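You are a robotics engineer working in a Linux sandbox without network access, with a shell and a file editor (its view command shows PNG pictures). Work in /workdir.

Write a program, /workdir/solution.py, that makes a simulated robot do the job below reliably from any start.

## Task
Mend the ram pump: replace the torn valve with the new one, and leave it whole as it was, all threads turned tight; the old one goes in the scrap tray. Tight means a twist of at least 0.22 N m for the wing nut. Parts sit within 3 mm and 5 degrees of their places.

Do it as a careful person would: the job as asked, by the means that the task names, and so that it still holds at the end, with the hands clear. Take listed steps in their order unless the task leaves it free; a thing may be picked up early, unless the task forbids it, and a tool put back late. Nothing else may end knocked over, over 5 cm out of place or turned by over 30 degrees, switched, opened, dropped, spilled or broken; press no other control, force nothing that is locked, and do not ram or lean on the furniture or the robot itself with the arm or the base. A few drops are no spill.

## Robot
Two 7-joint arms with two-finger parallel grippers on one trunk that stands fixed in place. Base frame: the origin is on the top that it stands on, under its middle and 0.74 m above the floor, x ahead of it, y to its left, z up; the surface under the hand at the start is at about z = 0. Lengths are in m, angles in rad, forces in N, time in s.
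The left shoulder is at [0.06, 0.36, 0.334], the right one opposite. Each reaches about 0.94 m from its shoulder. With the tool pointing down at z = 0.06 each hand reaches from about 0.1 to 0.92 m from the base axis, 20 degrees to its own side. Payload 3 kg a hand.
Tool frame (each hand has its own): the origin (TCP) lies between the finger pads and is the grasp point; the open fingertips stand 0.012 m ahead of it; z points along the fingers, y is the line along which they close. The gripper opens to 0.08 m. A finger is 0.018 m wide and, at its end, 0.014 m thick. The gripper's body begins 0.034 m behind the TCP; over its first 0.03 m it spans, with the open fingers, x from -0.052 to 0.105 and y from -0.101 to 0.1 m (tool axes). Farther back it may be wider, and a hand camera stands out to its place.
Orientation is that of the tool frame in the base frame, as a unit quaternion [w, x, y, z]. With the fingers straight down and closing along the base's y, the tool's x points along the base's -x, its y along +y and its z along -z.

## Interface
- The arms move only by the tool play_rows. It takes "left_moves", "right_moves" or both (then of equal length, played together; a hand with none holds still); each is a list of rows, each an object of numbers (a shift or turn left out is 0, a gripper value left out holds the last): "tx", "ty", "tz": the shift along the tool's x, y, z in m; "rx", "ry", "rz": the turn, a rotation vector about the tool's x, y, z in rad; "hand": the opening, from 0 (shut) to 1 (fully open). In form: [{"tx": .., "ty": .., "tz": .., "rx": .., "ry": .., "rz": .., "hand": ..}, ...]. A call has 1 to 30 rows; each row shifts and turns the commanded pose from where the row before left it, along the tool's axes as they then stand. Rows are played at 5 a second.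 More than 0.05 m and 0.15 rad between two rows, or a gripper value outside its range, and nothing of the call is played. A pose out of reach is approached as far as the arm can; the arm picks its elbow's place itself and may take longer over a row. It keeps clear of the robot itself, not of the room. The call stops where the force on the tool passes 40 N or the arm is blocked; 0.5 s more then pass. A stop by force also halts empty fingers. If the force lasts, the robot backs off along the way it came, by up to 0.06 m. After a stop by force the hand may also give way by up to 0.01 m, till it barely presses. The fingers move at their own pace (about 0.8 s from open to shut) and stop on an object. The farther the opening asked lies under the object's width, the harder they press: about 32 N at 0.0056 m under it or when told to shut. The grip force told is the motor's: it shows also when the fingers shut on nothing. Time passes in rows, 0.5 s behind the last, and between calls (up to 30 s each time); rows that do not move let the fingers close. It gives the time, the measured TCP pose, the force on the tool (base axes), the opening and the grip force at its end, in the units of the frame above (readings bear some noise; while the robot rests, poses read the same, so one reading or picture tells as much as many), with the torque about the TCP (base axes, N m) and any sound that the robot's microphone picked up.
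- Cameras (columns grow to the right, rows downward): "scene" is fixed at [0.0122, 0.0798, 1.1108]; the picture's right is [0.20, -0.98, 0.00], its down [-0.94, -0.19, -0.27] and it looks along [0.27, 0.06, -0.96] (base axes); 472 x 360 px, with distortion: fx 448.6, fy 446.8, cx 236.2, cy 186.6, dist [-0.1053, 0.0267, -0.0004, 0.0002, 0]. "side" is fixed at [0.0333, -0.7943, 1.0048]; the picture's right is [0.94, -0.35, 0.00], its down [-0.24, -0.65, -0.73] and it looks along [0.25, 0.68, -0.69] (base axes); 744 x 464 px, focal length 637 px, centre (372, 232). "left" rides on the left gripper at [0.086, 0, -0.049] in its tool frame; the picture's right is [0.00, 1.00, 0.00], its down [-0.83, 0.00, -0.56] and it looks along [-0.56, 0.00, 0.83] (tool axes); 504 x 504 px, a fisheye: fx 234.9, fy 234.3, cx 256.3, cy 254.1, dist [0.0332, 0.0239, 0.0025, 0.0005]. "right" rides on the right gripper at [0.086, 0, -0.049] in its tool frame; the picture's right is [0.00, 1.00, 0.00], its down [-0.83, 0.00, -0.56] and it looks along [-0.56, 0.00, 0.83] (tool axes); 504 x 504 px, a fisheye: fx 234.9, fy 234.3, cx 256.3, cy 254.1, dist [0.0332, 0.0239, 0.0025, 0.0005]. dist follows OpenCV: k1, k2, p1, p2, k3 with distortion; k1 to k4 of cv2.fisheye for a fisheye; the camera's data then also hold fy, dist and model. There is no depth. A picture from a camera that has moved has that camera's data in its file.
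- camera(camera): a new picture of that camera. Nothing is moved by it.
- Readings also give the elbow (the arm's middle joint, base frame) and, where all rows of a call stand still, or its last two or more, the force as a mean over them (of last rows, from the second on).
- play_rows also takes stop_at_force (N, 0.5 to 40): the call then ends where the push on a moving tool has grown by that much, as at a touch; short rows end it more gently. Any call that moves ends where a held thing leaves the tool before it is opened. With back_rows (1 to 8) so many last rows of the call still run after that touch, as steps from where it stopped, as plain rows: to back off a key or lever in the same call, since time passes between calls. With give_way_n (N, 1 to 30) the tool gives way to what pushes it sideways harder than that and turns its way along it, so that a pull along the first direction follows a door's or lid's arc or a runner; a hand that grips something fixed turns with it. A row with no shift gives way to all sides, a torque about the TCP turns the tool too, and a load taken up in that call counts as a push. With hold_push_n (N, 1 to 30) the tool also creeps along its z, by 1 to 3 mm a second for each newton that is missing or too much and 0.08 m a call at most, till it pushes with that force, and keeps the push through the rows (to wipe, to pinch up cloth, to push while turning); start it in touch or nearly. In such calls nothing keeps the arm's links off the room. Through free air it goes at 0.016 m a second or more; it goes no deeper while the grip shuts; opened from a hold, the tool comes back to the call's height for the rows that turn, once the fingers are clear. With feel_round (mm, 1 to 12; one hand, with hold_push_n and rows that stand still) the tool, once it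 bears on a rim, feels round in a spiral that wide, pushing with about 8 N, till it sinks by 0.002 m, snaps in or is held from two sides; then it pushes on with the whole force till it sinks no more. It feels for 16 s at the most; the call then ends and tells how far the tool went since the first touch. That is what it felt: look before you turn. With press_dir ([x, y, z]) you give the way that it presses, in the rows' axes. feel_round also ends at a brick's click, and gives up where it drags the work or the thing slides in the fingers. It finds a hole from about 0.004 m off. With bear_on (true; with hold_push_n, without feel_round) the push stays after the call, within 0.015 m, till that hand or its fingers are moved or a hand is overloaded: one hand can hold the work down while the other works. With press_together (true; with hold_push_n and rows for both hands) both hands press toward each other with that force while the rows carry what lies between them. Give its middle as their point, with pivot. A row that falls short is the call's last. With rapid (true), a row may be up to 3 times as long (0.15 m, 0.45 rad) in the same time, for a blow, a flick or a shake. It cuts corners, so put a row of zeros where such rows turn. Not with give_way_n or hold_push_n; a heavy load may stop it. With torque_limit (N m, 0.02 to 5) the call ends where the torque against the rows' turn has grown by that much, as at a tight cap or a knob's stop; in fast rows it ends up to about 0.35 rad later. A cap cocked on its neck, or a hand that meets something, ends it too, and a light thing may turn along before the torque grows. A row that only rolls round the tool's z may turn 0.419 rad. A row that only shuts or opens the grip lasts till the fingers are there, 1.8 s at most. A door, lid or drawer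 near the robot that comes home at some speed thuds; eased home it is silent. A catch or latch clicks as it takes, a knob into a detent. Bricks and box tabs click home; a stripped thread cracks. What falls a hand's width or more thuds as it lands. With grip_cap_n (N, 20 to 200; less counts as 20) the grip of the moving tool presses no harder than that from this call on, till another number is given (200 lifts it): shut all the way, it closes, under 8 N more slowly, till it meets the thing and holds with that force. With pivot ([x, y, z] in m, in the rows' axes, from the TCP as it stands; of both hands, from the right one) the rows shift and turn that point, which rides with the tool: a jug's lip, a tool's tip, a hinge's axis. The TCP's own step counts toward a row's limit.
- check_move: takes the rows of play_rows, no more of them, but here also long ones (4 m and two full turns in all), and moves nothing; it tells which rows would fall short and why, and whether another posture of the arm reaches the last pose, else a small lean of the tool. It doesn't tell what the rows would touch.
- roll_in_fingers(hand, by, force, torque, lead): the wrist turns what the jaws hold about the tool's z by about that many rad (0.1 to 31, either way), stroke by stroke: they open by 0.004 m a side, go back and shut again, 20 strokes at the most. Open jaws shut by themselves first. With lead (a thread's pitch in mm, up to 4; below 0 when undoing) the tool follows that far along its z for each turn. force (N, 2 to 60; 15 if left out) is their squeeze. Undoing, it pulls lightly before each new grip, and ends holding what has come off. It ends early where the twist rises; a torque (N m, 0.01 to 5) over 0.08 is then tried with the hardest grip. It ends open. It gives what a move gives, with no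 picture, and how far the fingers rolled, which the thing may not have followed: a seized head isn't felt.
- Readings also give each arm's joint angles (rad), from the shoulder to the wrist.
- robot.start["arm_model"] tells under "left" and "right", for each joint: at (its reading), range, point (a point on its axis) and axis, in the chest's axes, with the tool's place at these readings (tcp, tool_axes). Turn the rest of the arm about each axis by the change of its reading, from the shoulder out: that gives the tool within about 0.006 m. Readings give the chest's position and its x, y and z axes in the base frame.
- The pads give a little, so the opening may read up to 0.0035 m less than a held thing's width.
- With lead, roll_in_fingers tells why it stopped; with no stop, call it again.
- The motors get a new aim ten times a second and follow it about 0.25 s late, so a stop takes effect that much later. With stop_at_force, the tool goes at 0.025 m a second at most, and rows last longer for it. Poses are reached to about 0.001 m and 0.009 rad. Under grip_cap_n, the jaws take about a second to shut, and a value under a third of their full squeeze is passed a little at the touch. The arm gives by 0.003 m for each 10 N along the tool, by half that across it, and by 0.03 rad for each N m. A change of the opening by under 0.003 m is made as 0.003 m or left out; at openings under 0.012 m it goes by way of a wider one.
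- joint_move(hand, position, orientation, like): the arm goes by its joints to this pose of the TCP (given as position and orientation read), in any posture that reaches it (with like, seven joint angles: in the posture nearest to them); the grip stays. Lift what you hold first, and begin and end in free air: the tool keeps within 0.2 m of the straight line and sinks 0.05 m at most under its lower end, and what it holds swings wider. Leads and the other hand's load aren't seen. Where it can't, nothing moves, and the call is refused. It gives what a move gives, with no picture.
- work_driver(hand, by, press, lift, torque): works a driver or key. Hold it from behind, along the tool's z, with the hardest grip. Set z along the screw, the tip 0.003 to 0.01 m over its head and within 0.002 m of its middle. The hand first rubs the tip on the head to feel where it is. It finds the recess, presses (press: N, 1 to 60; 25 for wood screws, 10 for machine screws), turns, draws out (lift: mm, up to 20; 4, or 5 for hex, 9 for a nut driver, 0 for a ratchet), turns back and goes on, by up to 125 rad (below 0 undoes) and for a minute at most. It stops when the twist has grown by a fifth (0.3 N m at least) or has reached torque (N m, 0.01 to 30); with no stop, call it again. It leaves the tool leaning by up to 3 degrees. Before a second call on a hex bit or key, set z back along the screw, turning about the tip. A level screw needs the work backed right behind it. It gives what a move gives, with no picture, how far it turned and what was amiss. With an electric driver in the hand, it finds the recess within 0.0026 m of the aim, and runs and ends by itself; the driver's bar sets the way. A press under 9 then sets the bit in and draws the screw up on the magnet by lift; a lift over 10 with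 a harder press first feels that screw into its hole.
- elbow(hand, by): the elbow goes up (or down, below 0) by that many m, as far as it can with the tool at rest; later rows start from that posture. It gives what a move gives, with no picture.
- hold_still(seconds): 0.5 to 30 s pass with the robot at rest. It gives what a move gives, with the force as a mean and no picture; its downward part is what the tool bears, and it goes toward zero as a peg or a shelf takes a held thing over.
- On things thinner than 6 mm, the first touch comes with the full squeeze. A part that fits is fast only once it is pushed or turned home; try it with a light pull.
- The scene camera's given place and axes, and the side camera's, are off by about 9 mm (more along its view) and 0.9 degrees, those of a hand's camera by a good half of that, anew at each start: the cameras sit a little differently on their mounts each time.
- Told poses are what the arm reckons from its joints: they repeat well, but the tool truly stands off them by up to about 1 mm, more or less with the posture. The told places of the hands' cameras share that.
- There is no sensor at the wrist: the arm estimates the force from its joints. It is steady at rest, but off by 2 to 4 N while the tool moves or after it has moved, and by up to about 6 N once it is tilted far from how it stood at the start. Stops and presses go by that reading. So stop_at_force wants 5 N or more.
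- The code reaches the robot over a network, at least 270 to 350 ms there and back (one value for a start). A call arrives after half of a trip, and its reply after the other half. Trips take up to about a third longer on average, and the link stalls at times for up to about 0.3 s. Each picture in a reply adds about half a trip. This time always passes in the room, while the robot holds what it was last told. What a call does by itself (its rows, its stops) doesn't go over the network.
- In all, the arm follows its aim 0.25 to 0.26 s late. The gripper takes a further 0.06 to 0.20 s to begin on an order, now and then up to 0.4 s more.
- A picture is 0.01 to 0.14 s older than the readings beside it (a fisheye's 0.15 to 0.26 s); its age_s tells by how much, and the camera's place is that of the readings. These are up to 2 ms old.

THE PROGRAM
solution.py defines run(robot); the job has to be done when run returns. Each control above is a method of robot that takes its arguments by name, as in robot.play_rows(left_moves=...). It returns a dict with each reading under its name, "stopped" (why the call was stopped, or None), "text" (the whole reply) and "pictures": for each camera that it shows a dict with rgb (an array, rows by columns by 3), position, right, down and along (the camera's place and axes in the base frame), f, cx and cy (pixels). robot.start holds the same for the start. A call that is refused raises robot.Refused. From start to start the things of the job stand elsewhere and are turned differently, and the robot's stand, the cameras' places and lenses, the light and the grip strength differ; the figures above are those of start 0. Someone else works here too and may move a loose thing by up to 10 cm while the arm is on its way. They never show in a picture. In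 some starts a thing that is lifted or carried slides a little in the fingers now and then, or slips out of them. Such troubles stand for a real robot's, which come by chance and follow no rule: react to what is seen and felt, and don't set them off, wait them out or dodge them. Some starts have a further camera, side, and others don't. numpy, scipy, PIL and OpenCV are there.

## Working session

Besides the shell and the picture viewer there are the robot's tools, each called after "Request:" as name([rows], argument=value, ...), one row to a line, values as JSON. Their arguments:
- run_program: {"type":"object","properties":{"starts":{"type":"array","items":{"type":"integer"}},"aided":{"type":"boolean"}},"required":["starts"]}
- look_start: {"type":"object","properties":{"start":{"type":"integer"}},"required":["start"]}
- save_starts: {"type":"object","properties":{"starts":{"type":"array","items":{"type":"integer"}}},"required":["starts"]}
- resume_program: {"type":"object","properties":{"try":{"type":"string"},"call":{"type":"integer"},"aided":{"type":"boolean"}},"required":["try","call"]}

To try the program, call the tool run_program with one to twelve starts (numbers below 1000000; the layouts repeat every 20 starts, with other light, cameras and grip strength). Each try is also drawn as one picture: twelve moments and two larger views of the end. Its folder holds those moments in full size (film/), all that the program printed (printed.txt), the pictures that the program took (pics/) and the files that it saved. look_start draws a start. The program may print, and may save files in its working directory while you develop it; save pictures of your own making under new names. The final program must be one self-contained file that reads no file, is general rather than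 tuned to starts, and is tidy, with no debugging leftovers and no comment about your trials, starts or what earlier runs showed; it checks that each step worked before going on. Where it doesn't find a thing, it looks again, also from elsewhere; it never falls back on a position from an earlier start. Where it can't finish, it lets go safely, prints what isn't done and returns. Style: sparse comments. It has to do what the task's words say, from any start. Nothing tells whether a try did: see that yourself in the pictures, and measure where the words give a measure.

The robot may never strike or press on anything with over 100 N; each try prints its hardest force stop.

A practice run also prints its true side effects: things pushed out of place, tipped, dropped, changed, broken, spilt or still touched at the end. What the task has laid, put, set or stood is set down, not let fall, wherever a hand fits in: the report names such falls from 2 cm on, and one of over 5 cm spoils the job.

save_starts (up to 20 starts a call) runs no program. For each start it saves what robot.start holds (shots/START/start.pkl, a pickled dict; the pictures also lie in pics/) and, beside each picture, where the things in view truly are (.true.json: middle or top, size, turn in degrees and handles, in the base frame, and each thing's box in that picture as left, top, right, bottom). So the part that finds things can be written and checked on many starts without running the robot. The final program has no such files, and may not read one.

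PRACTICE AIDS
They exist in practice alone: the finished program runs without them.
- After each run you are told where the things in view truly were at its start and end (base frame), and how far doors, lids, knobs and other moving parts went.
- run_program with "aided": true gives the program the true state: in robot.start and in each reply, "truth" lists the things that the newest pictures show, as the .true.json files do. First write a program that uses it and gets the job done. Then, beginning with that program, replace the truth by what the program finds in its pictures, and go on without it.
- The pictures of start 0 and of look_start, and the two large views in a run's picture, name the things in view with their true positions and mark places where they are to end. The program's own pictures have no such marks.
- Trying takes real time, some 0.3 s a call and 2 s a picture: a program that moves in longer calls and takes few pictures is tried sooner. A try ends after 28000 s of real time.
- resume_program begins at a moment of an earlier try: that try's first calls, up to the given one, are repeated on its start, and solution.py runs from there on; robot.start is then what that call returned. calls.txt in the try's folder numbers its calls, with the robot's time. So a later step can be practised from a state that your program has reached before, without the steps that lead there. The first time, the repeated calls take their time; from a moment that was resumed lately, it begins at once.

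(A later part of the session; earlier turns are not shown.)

View /workdir/m0.png

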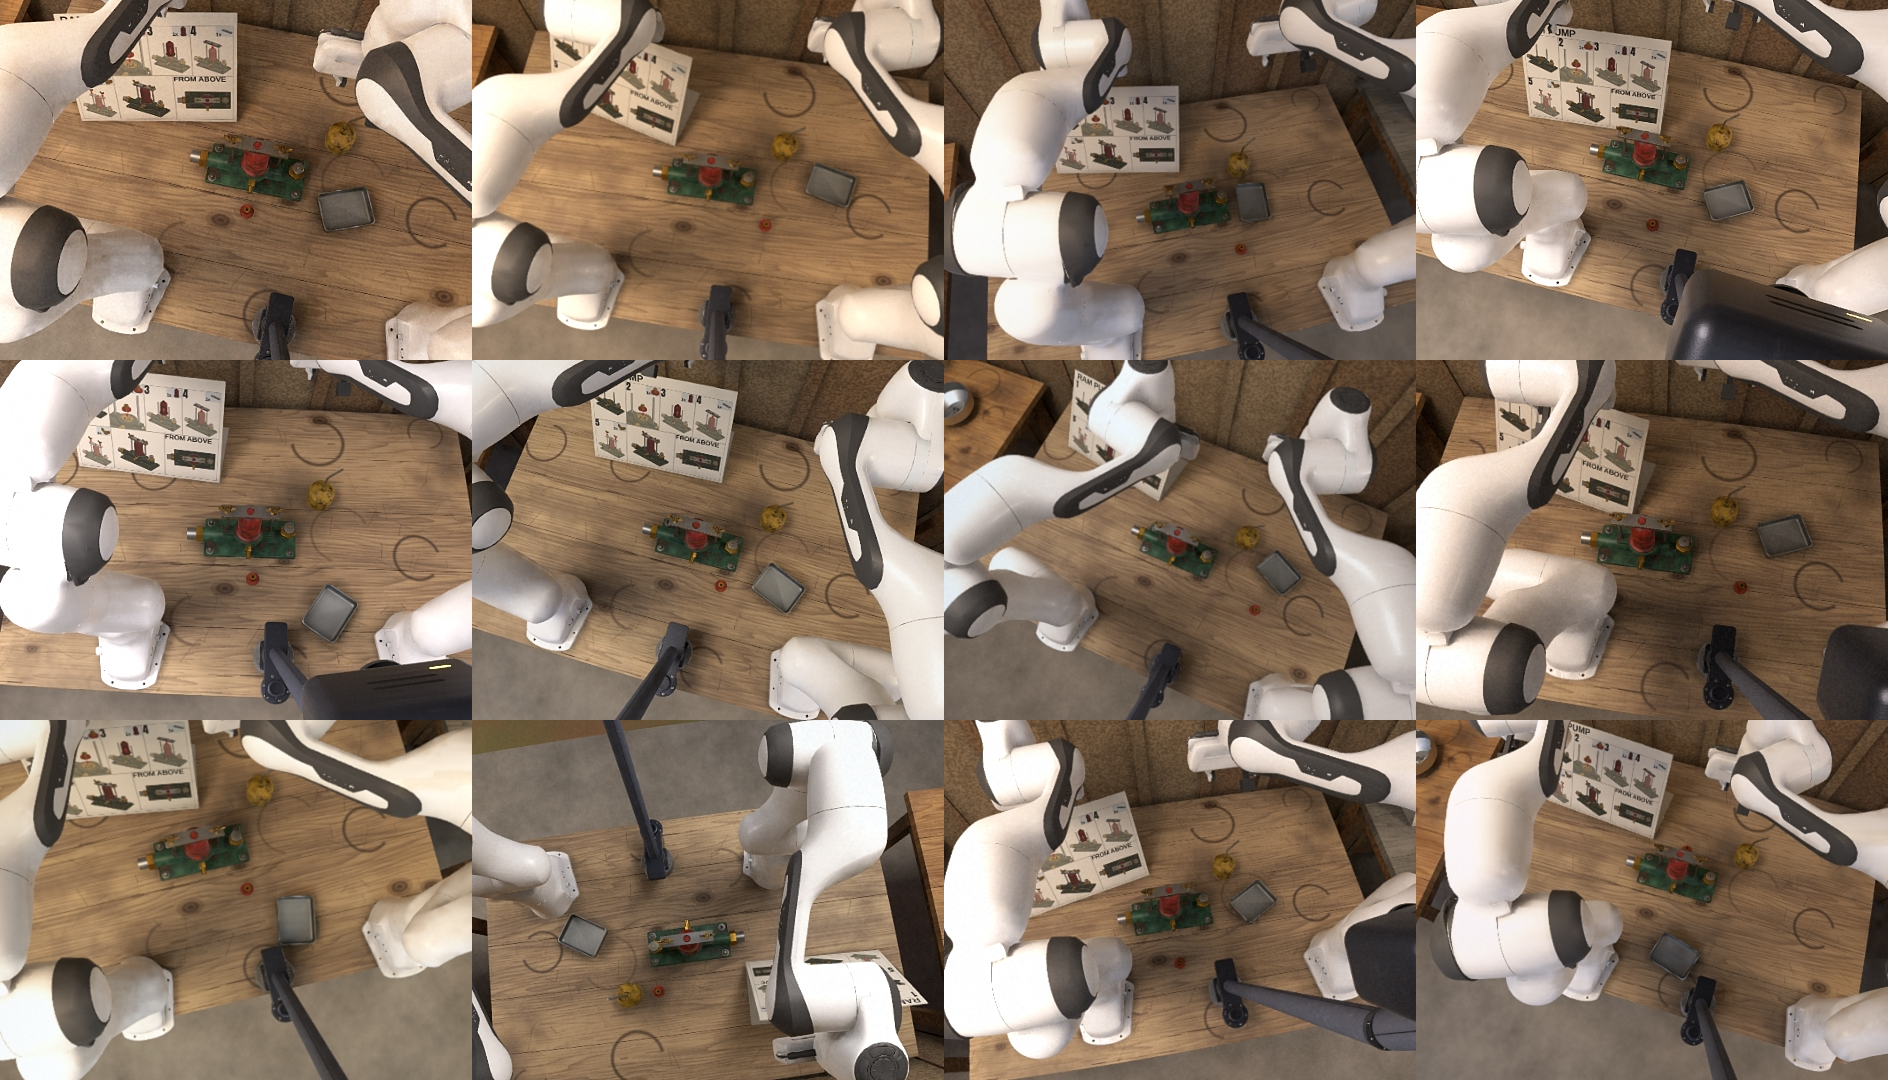

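```bash
cd /workdir; cat > lib0.py <<'E'
import numpy as np, pickle
from scipy.spatial.transform import Rotation as Rot
def Rq(q): return Rot.from_quat([q[1],q[2],q[3],q[0]]).as_matrix()
DOWN=np.diag([-1.,1,-1])
def Rz(a): return Rot.from_rotvec([0,0,a]).as_matrix()
def Ry(a): return Rot.from_rotvec([0,a,0]).as_matrix()
def Rx(a): return Rot.from_rotvec([a,0,0]).as_matrix()
CAM=np.array([0.086,0,-0.049])
class Arm:
    def __init__(s,robot,h):
        s.r=robot; s.h=h; s.last=robot.start; s.n=0
    @property
    def p(s): return np.array(s.last[s.h+'_position'])
    @property
    def R(s): return Rq(s.last[s.h+'_orientation'])
    def rows(s,p0,R0,p,R,step=0.04,turn=0.14,hand=None):
        rv=Rot.from_matrix(R0.T@R).as_rotvec()
        n=max(1,int(np.ceil(max(np.linalg.norm(p-p0)/step,np.linalg.norm(rv)/turn))))
        out=[];Rc=R0
        for i in range(n):
            t=Rc.T@(p-p0)/n
            d=dict(tx=t[0],ty=t[1],tz=t[2],rx=rv[0]/n,ry=rv[1]/n,rz=rv[2]/n)
            d={k:float(v) for k,v in d.items()}
            if hand is not None: d['hand']=hand
            out.append(d); Rc=Rc@Rot.from_rotvec(rv/n).as_matrix()
        return out
    def play(s,rows,**k):
        for i in range(0,len(rows),30):
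            s.last=s.r.play_rows(**{s.h+'_moves':rows[i:i+30]},**k)
            if s.last['stopped']: print('STOPPED',s.last['stopped']); break
        return s.last
    def go(s,p,R=None,step=0.04,hand=None,**k):
        R=s.R if R is None else R
        r=s.play(s.rows(s.p,s.R,np.array(p,float),R,step,hand=hand),**k)
        s.say('go')
        return r
    def say(s,t):
        l=s.last;h=s.h
        print(t,l['clock'],l[h+'_position'],l[h+'_orientation'],'F',l[h+'_force'],'M',l[h+'_moment'],'w',l[h+'_width'],l[h+'_grip_force'],l[h+'_joint angles'])
    def pic(s):
        r=s.r.camera(camera=s.h); return r['pictures'][s.h]
E
cat lib0.py > solution.py; cat >> solution.py <<'E'
def run(robot):
    a=Arm(robot,'right'); b=Arm(robot,'left')
    b.go([0.47,0.42,0.33],DOWN); print(b.last['text']); print(b.last.keys(), b.last['pictures'].keys()); b.pic()
    b.go([0.40,0.41,0.27],Ry(-0.3)@DOWN); b.pic()
    b.go([0.35,0.55,0.45],DOWN)
    c=np.array([0.37,0.12,0])
    a.go(c+[0,0,0.40],DOWN); a.pic()
    a.go(c+[0,0,0.30],DOWN); a.pic()
    a.go(c+[0,-0.055,0.25],DOWN); a.pic()
    a.go(c+[0,-0.055,0.23],DOWN); a.pic()
    a.go(c+[0.0,0,0.26],DOWN); a.pic()
    a.go(c+[-0.1,0,0.26],DOWN); a.pic()
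    a.go(c+[-0.09,0,0.16],Ry(-0.3)@DOWN); a.pic()
    a.go(c+[-0.09,0,0.10],Ry(-0.3)@DOWN); a.pic()
    a.go([0.263,0.118,0.07],DOWN); a.pic()
    a.go([0.263,0.118,0.035],DOWN); a.pic()
    a.go([0.263,0.118,0.3],DOWN)
E
```

```text
(no output)
```

Request:
run_program(starts=[0], aided=true)

```text
start 0: the program ran to its end; ended at 26 s after 26 calls; force stops 0; side effects: none; picture: runs/002_start0/film.png
truly, at the start (base frame, m): new valve middle [0.263, 0.118, 0.011], turned -72.0 degrees; air dome middle [0.37, 0.12, 0.132], turned -90.0 degrees; yoke bar middle [0.37, 0.12, 0.187], turned -90.0 degrees; wing nut middle [0.37, 0.175, 0.202], turned -90.0 degrees; wing nut middle [0.37, 0.065, 0.202], turned -90.0 degrees; ram scrap top [0.316, -0.123, 0.004], turned -68.0 degrees; leaflet middle [0.551, 0.419, 0.133], turned -79.0 degrees; tin oiler middle [0.5, -0.08, 0.088], turned -86.0 degrees
truly, at the end (base frame, m): new valve middle [0.263, 0.118, 0.011], turned -72.0 degrees; air dome middle [0.37, 0.12, 0.132], turned -90.0 degrees; yoke bar middle [0.37, 0.12, 0.187], turned -90.0 degrees; wing nut middle [0.37, 0.175, 0.202], turned -90.0 degrees; wing nut middle [0.37, 0.065, 0.202], turned -90.0 degrees; ram scrap top [0.316, -0.123, 0.004], turned -68.0 degrees; scrap tray middle [0.316, -0.123, 0.014], turned -68.0 degrees; tin oiler middle [0.5, -0.08, 0.088], turned -86.0 degrees; leaflet middle [0.551, 0.419, 0.133], turned -79.0 degrees
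'left_position', 'left_orientation', 'left_force', 'left_moment', 'left_width', 'left_grip_force', 'left_joint angles', 'left_elbow', 'right_position', 'right_orientation', 'right_force', 'right_moment', 'right_width', 'right_grip_force', 'right_joint angles', 'right_elbow', "left joints allow a turn about the tool's z of", 'chest position', 'chest axes', 'truth', 'pictures']) dict_keys([])
go 3.2 [0.4004, 0.4098, 0.2698] [0.15, 0.0, 0.989, 0.0] F [0.8, -2.1, 0.9] M [0.36, 0.17, 0.1] w 0.0801 0.0 [-0.07, -0.73, -0.112, 2.995, -0.045, 0.576, -0.131]
go 5.7 [0.35, 0.549, 0.4501] [0.002, 0.001, 1.0, -0.001] F [0.3, -2.3, 0.7] M [0.22, -0.1, -0.06] w 0.0801 0.0 [-0.213, -0.709, -0.271, 2.391, -0.173, 1.44, -0.4]
go 7.6 [0.3697, 0.1205, 0.3997] [0.0, 0.001, 1.0, -0.002] F [-0.3, -3.1, -0.9] M [0.3, -0.06, -0.02] w 0.0801 0.1 [0.623, 0.037, 0.38, 1.85, -0.016, 1.26, 1.011]
go 9.4 [0.37, 0.1203, 0.3002] [0.0, 0.0, 1.0, 0.0] F [1.0, -0.1, 0.5] M [-0.07, 0.12, 0.04] w 0.0801 0.1 [0.627, 0.11, 0.382, 2.025, -0.047, 1.016, 1.031]
go 11.1 [0.3708, 0.0649, 0.2496] [0.0, 0.001, 1.0, 0.002] F [0.5, -1.7, 0.8] M [0.1, -0.04, -0.09] w 0.0801 0.0 [0.583, 0.038, 0.356, 2.251, -0.016, 0.852, 0.951]
go 12.6 [0.3702, 0.0649, 0.2308] [0.0, 0.0, 1.0, 0.0] F [1.6, -3.1, 0.4] M [0.3, 0.15, 0.04] w 0.0801 0.1 [0.586, 0.072, 0.356, 2.267, -0.035, 0.808, 0.967]
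go 14.4 [0.3693, 0.1197, 0.2584] [-0.001, 0.001, 1.0, -0.002] F [1.1, -0.3, -0.1] M [-0.05, 0.08, 0.05] w 0.0801 0.0 [0.628, 0.161, 0.38, 2.075, -0.075, 0.922, 1.052]
go 16.3 [0.2698, 0.1193, 0.2605] [0.002, -0.004, 1.0, 0.002] F [1.0, -1.9, 0.5] M [0.23, 0.05, -0.04] w 0.0801 0.0 [0.7, 0.014, 0.461, 2.251, -0.01, 0.874, 1.159]
go 18.2 [0.2794, 0.1197, 0.1603] [0.148, 0.0, 0.989, 0.001] F [1.4, -2.3, -0.3] M [0.05, 0.12, 0.09] w 0.0801 0.1 [0.787, 0.202, 0.386, 2.342, -0.656, 0.59, 1.709]
go 19.9 [0.2802, 0.1209, 0.0998] [0.151, 0.001, 0.988, 0.0] F [2.1, -2.5, -0.3] M [0.11, 0.19, 0.09] w 0.0801 0.1 [0.841, 0.356, 0.305, 2.309, -0.85, 0.513, 1.88]
go 21.8 [0.2636, 0.1173, 0.0701] [-0.001, -0.001, 1.0, 0.001] F [1.0, -0.6, 1.1] M [0.06, 0.13, 0.01] w 0.0801 0.1 [0.623, 0.461, 0.494, 2.302, -0.473, 0.473, 1.497]
go 23.4 [0.2633, 0.1179, 0.0349] [-0.001, 0.0, 1.0, 0.0] F [-0.3, -0.8, 0.1] M [0.12, 0.02, -0.01] w 0.0801 0.0 [0.686, 0.548, 0.417, 2.272, -0.545, 0.417, 1.553]
go 26.2 [0.262, 0.1187, 0.3004] [0.002, 0.0, 1.0, -0.002] F [0.0, 0.0, 1.1] M [0.05, 0.06, -0.05] w 0.0801 0.0 [0.464, -0.063, 0.7, 2.211, 0.044, 0.981, 1.14]
```

```bash
cd /workdir; ls runs/002_start0 runs/002_start0/pics; head -c 2500 runs/002_start0/printed.txt; cat runs/002_start0/calls.txt | cut -c1-200 | head -8
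cat > mont.py <<'E'
import sys,cv2,numpy as np
out=sys.argv[1]; cols=int(sys.argv[2]); sc=float(sys.argv[3]); fs=sys.argv[4:]
ims=[]
for f in fs:
    i=cv2.imread(f); i=cv2.resize(i,None,fx=sc,fy=sc,interpolation=cv2.INTER_CUBIC if sc>1 else cv2.INTER_AREA)
    cv2.putText(i,f.split('/')[-1][:-4],(3,14),0,0.5,(0,255,255),1); ims.append(i)
H=max(i.shape[0] for i in ims); W=max(i.shape[1] for i in ims)
M=np.zeros((H*((len(ims)+cols-1)//cols),W*cols,3),np.uint8)
for k,i in enumerate(ims): M[k//cols*H:k//cols*H+i.shape[0],k%cols*W:k%cols*W+i.shape[1]]=i
cv2.imwrite(out,M)
E
python3 mont.py m0.png 2 2 runs/002_start0/pics/*left.png; python3 mont.py m1.png 4 1 runs/002_start0/pics/*right.png
```

```text
runs/002_start0:
calls.txt
film
film.png
pics
printed.txt
solution.py

runs/002_start0/pics:
000_left.json
000_left.png
000_right.json
000_right.png
000_scene.json
000_scene.png
000_side.json
000_side.png
002_left.json
002_left.png
004_left.json
004_left.png
008_right.json
008_right.png
010_right.json
010_right.png
013_right.json
013_right.png
015_right.json
015_right.png
017_right.json
017_right.png
020_right.json
020_right.png
022_right.json
022_right.png
024_right.json
024_right.png
027_right.json
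027_right.png
029_right.json
029_right.png
go 1.3 [0.4695, 0.4202, 0.3303] [0.001, 0.001, 1.0, -0.001] F [-1.2, -1.8, 0.6] M [0.27, -0.13, 0.03] w 0.0801 0.0 [-0.051, -0.405, -0.091, 2.496, -0.038, 1.047, -0.117]
clock: 1.3
left_position: [0.4695, 0.4202, 0.3303]
left_orientation: [0.001, 0.001, 1.0, -0.001]
left_force: [-1.2, -1.8, 0.6]
left_moment: [0.27, -0.13, 0.03]
left_width: 0.0801
left_grip_force: 0.0
left_joint angles: [-0.051, -0.405, -0.091, 2.496, -0.038, 1.047, -0.117]
left_elbow: [0.01, 0.365, 0.6568]
right_position: [0.4074, -0.0487, 0.4623]
right_orientation: [0.0, 0.0, 1.0, 0.0]
right_force: [-0.2, 0.2, -0.2]
right_moment: [-0.02, -0.01, 0.0]
right_width: 0.0801
right_grip_force: 0.1
right_joint angles: [0.52, -0.304, 0.182, 2.058, 0.056, 1.384, 0.684]
right_elbow: [0.0381, -0.356, 0.6601]
left joints allow a turn about the tool's z of: [4.363, -2.967]
chest position: [0.0, 0.0, 0.3339]
chest axes: [[1.0, 0.0, 0.0], [0.0, 1.0, 0.0], [0.0, 0.0, 1.0]]
dict_keys(['stopped', 'text', 'clock', 'left_position', 'left_orientation', 'left_force', 'left_moment', 'left_width', 'left_grip_force', 'left_joint angles', 'left_elbow', 'right_position', 'right_orientation', 'right_force', 'right_moment', 'right_width', 'right_grip_force', 'right_joint angles', 'right_elbow', "left joints allow a turn about the tool's z of", 'chest position', 'chest axes', 'truth', 'pictures']) dict_keys([])
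go 3.2 [0.4004, 0.4098, 0.2698] [0.15, 0.0, 0.989, 0.0] F [0.8, -2.1, 0.9] M [0.36, 0.17, 0.1] w 0.0801 0.0 [-0.07, -0.73, -0.112, 2.995, -0.045, 0.576, -0.131]
go 5.7 [0.35, 0.549, 0.4501] [0.002, 0.001, 1.0, -0.001] F [0.3, -2.3, 0.7] M [0.22, -0.1, -0.06] w 0.0801 0.0 [-0.213, -0.709, -0.271, 2.391, -0.173, 1.44, -0.4]
go 7.6 [0.3697, 0.1205, 0.3997] [0.0, 0.001, 1.0, -0.002] F [-0.3, -3.1, -0.9] M [0.3, -0.06, -0.02] w 0.0801 0.1 [0.623, 0.037, 0.38, 1.85, -0.016, 1.26, 1.011]
go 9.4 [0.37, 0.1203, 0.3002] [0.0, 0.0, 1.0, 0.0] F [1.0, -0.1, 0.5] M [-0.07, 0.12, 0.04] w 0.0801 0.1 [0.627, 0.11, 0.382, 2.025, -0.047, 1.016, 1.031]
go 11.1 [0.3708, 0.0649, 0.2496] [0.0, 0.001, 1.0, 0.002] F [0.5, -1.7, 0.8] M [0.1, -0.04, -0.09] w 0.0801 0.0 [0.583, 0.038, 0.356, 2.251, -0.016, 0.852, 0.951]
go 12.6 [0.3702, 0.0649, 0.2308] [0.0, 0.0, 1.0, 0.0] F [1.6, -3.1, 0.4] M [0.3, 0.15, 0.04] w 0.0801 0.1 [0.586, 0.072, 0.356, 2.267, -0.035, 0.808, 0.967]
go 14.4 [0.3693, 0.1197, 0.2584] [-0.001, 0.001, 1.0, -0.002] F [1.1, -0.3, -0.1] M [-0.05, 0.08, 0.05] w 0.0801 0.0 [0.628, 0.161, 0.38, 2.075, -0.075, 0.922, 1.052]
g1 1.3 s play_rows
2 1.6 s camera
3 3.2 s play_rows
4 3.5 s camera
5 5.7 s play_rows
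6 7.6 s play_rows
7 7.9 s camera
8 9.4 s play_rows
```

View /workdir/m0.png

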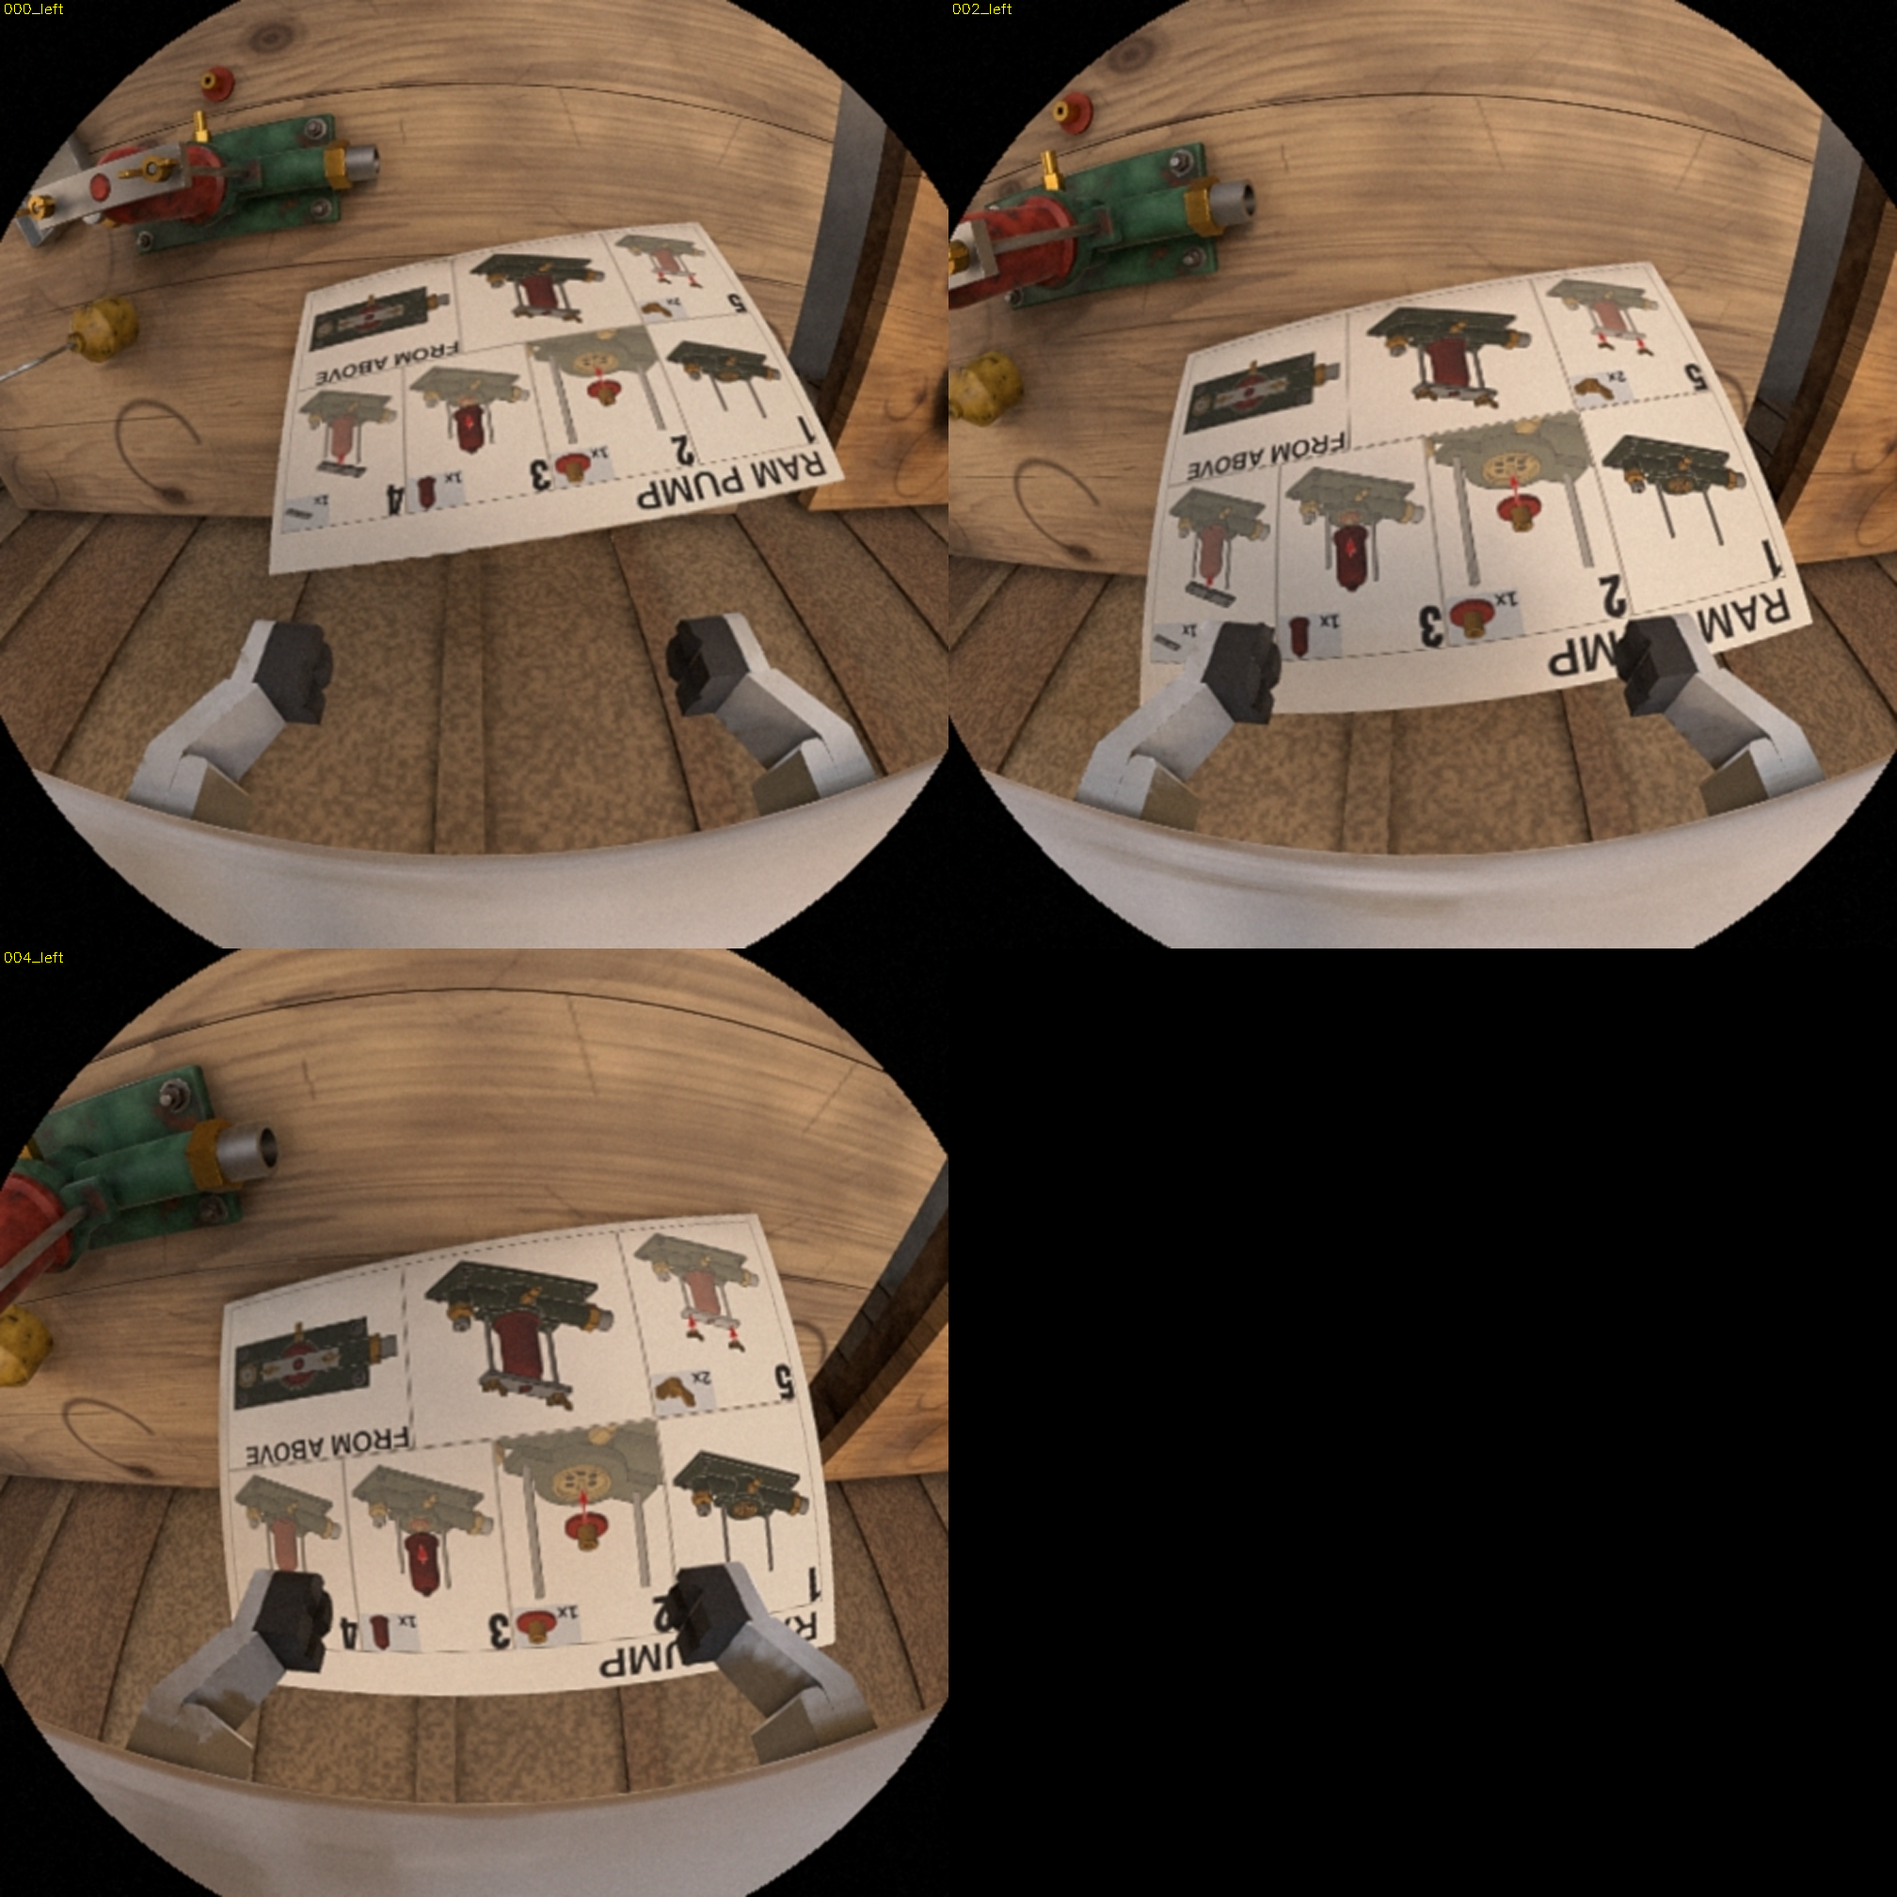

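View /workdir/m1.png

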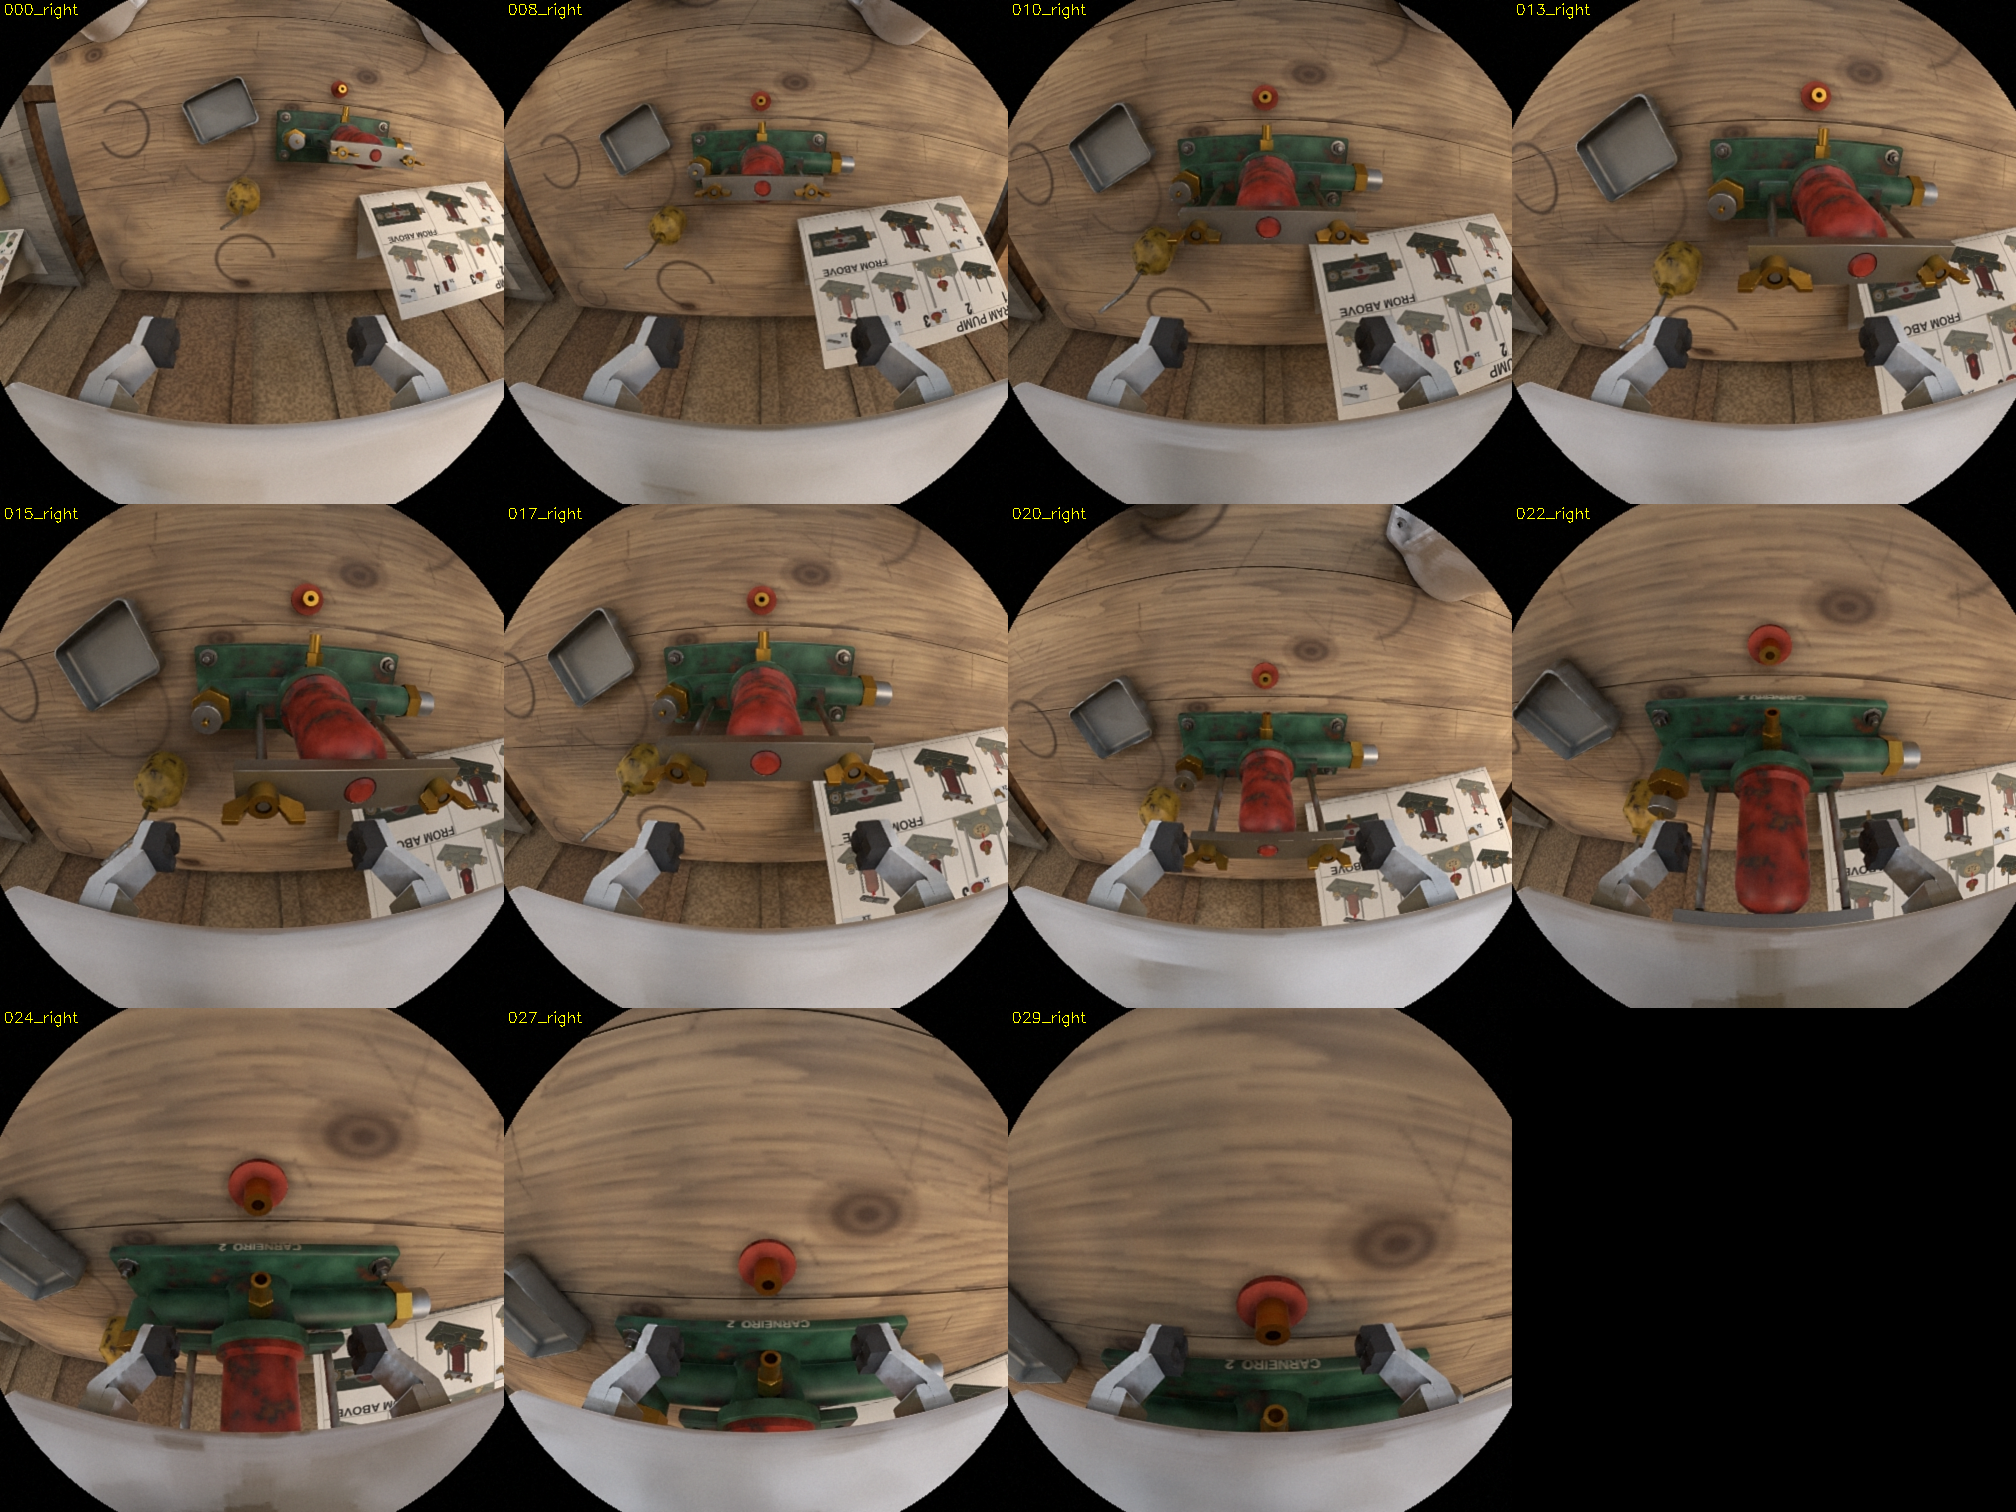

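```bash
cd /workdir; python3 - <<'E'
import cv2,numpy as np
P='runs/002_start0/pics/'
def c(n,x,y,w,h,s): 
    i=cv2.imread(P+n+'.png')[y:y+h,x:x+w]; i=np.clip(i*1.4,0,255).astype(np.uint8); return cv2.resize(i,None,fx=s,fy=s,interpolation=cv2.INTER_CUBIC)
a=c('015_right',200,240,280,100,4)
b=c('020_right',165,305,224,70,5)
d=np.hstack([c('029_right',215,255,93,93,4),c('027_right',215,215,93,93,4),cv2.flip(c('004_left',265,245,94,93,4),-1)])
cv2.imwrite('m0.png',np.vstack([a,b,d]))
E
```

```text
(no output)
```

View /workdir/m0.png

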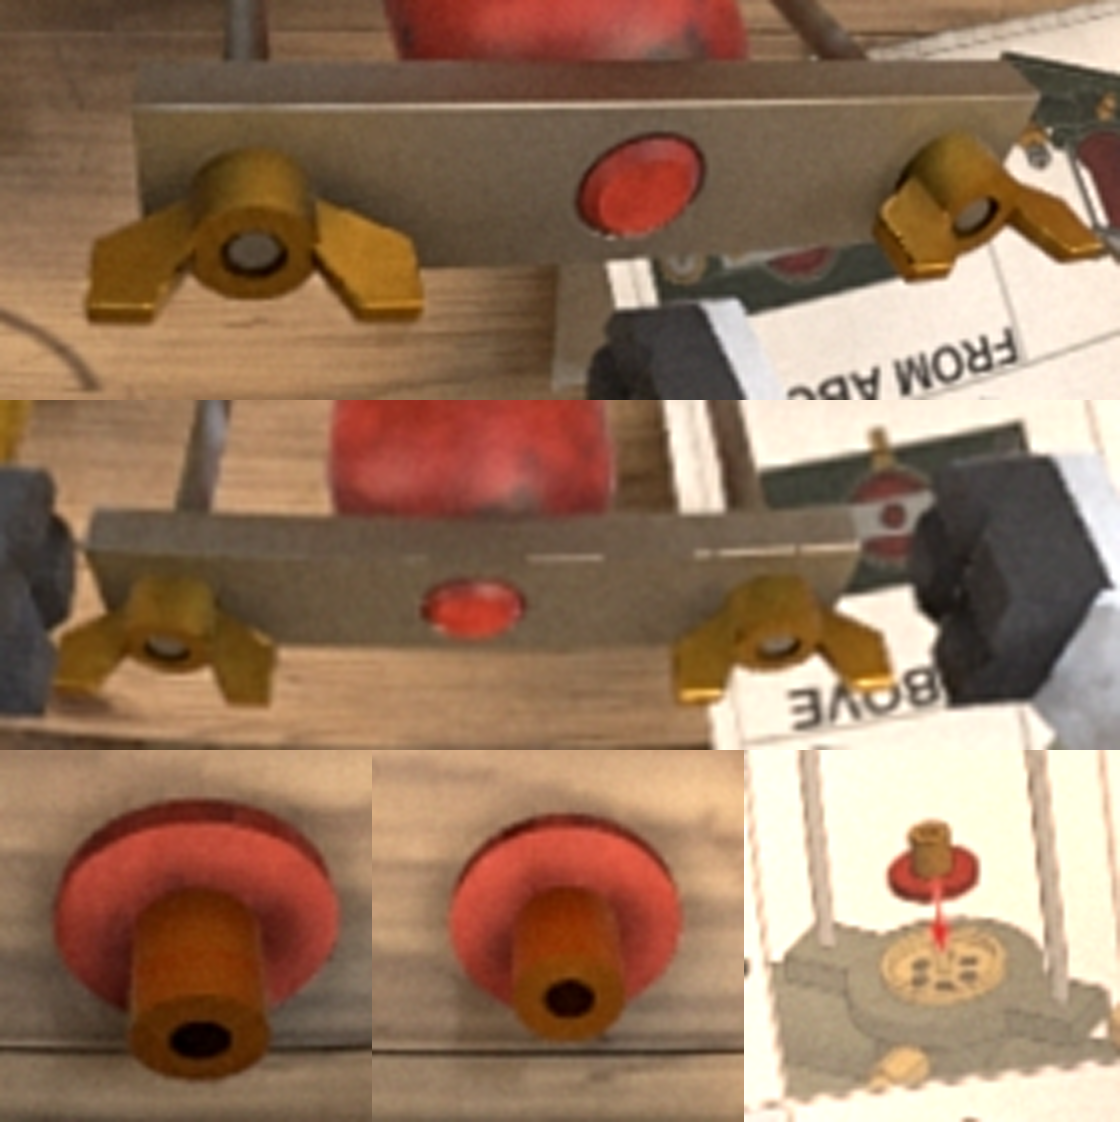

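```bash
cd /workdir; cat lib0.py > solution.py; cat >> solution.py <<'E'
def run(robot):
    a=Arm(robot,'right'); b=Arm(robot,'left')
    a.go([0.40,-0.05,0.42],DOWN)
    # left camera looks along -y
    Rl=Rz(-np.pi/2)@Ry(-0.9)@DOWN
    b.go([0.40,0.25,0.47],Rl); b.pic()
    a.go([0.40,-0.05,0.42],Rz(np.pi/2)@DOWN); b.pic()
    a.go([0.40,-0.05,0.42],Rz(0)@DOWN)
    a.go([0.40,-0.05,0.42],Rz(-np.pi/2)@DOWN); b.pic()
    a.go([0.40,0.0,0.52],Rz(np.pi/2*0)@DOWN)
    r=robot.joint_move(hand='right',position=[0.40,-0.02,0.50],orientation=list(np.roll(Rot.from_matrix(Rx(np.pi/2)@DOWN).as_quat(),1))); a.last=r; a.say('jm'); print(r['text']); b.pic()
E
```

```text
(no output)
```

Request:
run_program(starts=[0])

```text
start 0: the program ran to its end; ended at 23 s after 11 calls; force stops 0; side effects: none; picture: runs/003_start0/film.png
truly, at the start (base frame, m): new valve middle [0.263, 0.118, 0.011], turned -72.0 degrees; air dome middle [0.37, 0.12, 0.132], turned -90.0 degrees; yoke bar middle [0.37, 0.12, 0.187], turned -90.0 degrees; wing nut middle [0.37, 0.175, 0.202], turned -90.0 degrees; wing nut middle [0.37, 0.065, 0.202], turned -90.0 degrees; ram scrap top [0.316, -0.123, 0.004], turned -68.0 degrees; leaflet middle [0.551, 0.419, 0.133], turned -79.0 degrees; tin oiler middle [0.5, -0.08, 0.088], turned -86.0 degrees
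truly, at the end (base frame, m): new valve middle [0.263, 0.118, 0.011], turned -72.0 degrees; air dome middle [0.37, 0.12, 0.132], turned -90.0 degrees; yoke bar middle [0.37, 0.12, 0.187], turned -90.0 degrees; wing nut middle [0.37, 0.175, 0.202], turned -90.0 degrees; wing nut middle [0.37, 0.065, 0.202], turned -90.0 degrees; ram scrap top [0.316, -0.123, 0.004], turned -68.0 degrees; leaflet middle [0.551, 0.419, 0.133], turned -79.0 degrees
go 1.1 [0.4002, -0.0502, 0.4198] [0.0, 0.001, 1.0, 0.0] F [1.5, -2.6, 0.2] M [0.28, 0.23, 0.04] w 0.0801 0.1 [0.522, -0.321, 0.192, 2.18, 0.063, 1.278, 0.686]
go 4.5 [0.3994, 0.2497, 0.4701] [0.309, 0.637, 0.636, -0.308] F [1.3, -3.4, -0.4] M [0.32, 0.21, -0.05] w 0.0801 0.1 [0.59, -0.836, -0.529, 2.55, 0.536, 1.213, -1.55]
go 8.2 [0.3999, -0.0498, 0.4194] [0.002, 0.709, -0.705, -0.001] F [1.6, -0.2, -0.4] M [0.01, 0.14, -0.11] w 0.0801 0.0 [0.705, -0.312, 0.03, 2.18, 0.01, 1.278, -0.845]
go 11.9 [0.4001, -0.05, 0.4208] [0.003, 0.005, 1.0, -0.001] F [1.7, -2.3, -0.4] M [0.27, 0.17, -0.01] w 0.0801 0.0 [0.487, -0.325, 0.225, 2.18, 0.068, 1.276, 0.689]
go 15.2 [0.4005, -0.05, 0.4196] [-0.003, 0.705, 0.709, -0.001] F [1.8, -1.8, -0.1] M [0.08, 0.19, 0.07] w 0.0801 0.0 [-0.073, -0.422, 0.695, 2.171, 0.281, 1.314, 2.068]
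go 18.9 [0.3999, -0.0, 0.5204] [0.002, -0.002, 1.0, 0.001] F [0.5, -2.0, -0.1] M [0.28, -0.02, 0.0] w 0.0801 0.0 [0.169, -0.237, 0.56, 1.805, 0.124, 1.536, 0.709]
jm 22.2 [0.4001, -0.02, 0.5] [0.002, -0.001, 0.707, 0.707] F [-2.5, -0.8, 2.0] M [-0.25, -0.04, -0.07] w 0.0801 0.0 [1.494, -0.789, -0.777, 2.552, 1.534, 0.578, -0.595]
clock: 22.2
left_position: [0.3995, 0.2499, 0.4701]
left_orientation: [0.308, 0.636, 0.637, -0.308]
left_force: [0.7, -3.6, -0.7]
left_moment: [0.29, 0.07, 0.02]
left_width: 0.0801
left_grip_force: 0.1
left_joint angles: [0.588, -0.836, -0.529, 2.55, 0.538, 1.213, -1.546]
left_elbow: [-0.0721, 0.498, 0.5991]
right_position: [0.4001, -0.02, 0.5]
right_orientation: [0.002, -0.001, 0.707, 0.707]
right_force: [-2.5, -0.8, 2.0]
right_moment: [-0.25, -0.04, -0.07]
right_width: 0.0801
right_grip_force: 0.0
right_joint angles: [1.494, -0.789, -0.777, 2.552, 1.534, 0.578, -0.595]
right_elbow: [0.104, -0.5462, 0.5989]
chest position: [0.0, 0.0, 0.3339]
chest axes: [[1.0, 0.0001, 0.0], [-0.0001, 1.0, 0.0], [0.0, 0.0, 1.0]]
```

```bash
cd /workdir; ls runs/003_start0/pics runs/003_start0/film; python3 - <<'E'
import cv2,numpy as np,glob
fs=sorted(glob.glob('runs/003_start0/pics/*left.png'))[1:]
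ims=[cv2.flip(cv2.resize(cv2.imread(f)[100:380,110:400],None,fx=2,fy=2,interpolation=cv2.INTER_CUBIC),-1) for f in fs]
cv2.imwrite('m0.png',np.vstack([np.hstack(ims[:2]),np.hstack(ims[2:])]))
E
```

```text
runs/003_start0/film:
00_0s.png
01_0s.png
02_8s.png
03_8s.png
04_8s.png
05_15s.png
06_15s.png
07_22s.png
08_22s.png
09_22s.png
10_23s.png
11_23s.png

runs/003_start0/pics:
000_left.json
000_left.png
000_right.json
000_right.png
000_scene.json
000_scene.png
000_side.json
000_side.png
003_left.json
003_left.png
006_left.json
006_left.png
010_left.json
010_left.png
014_left.json
014_left.png
```

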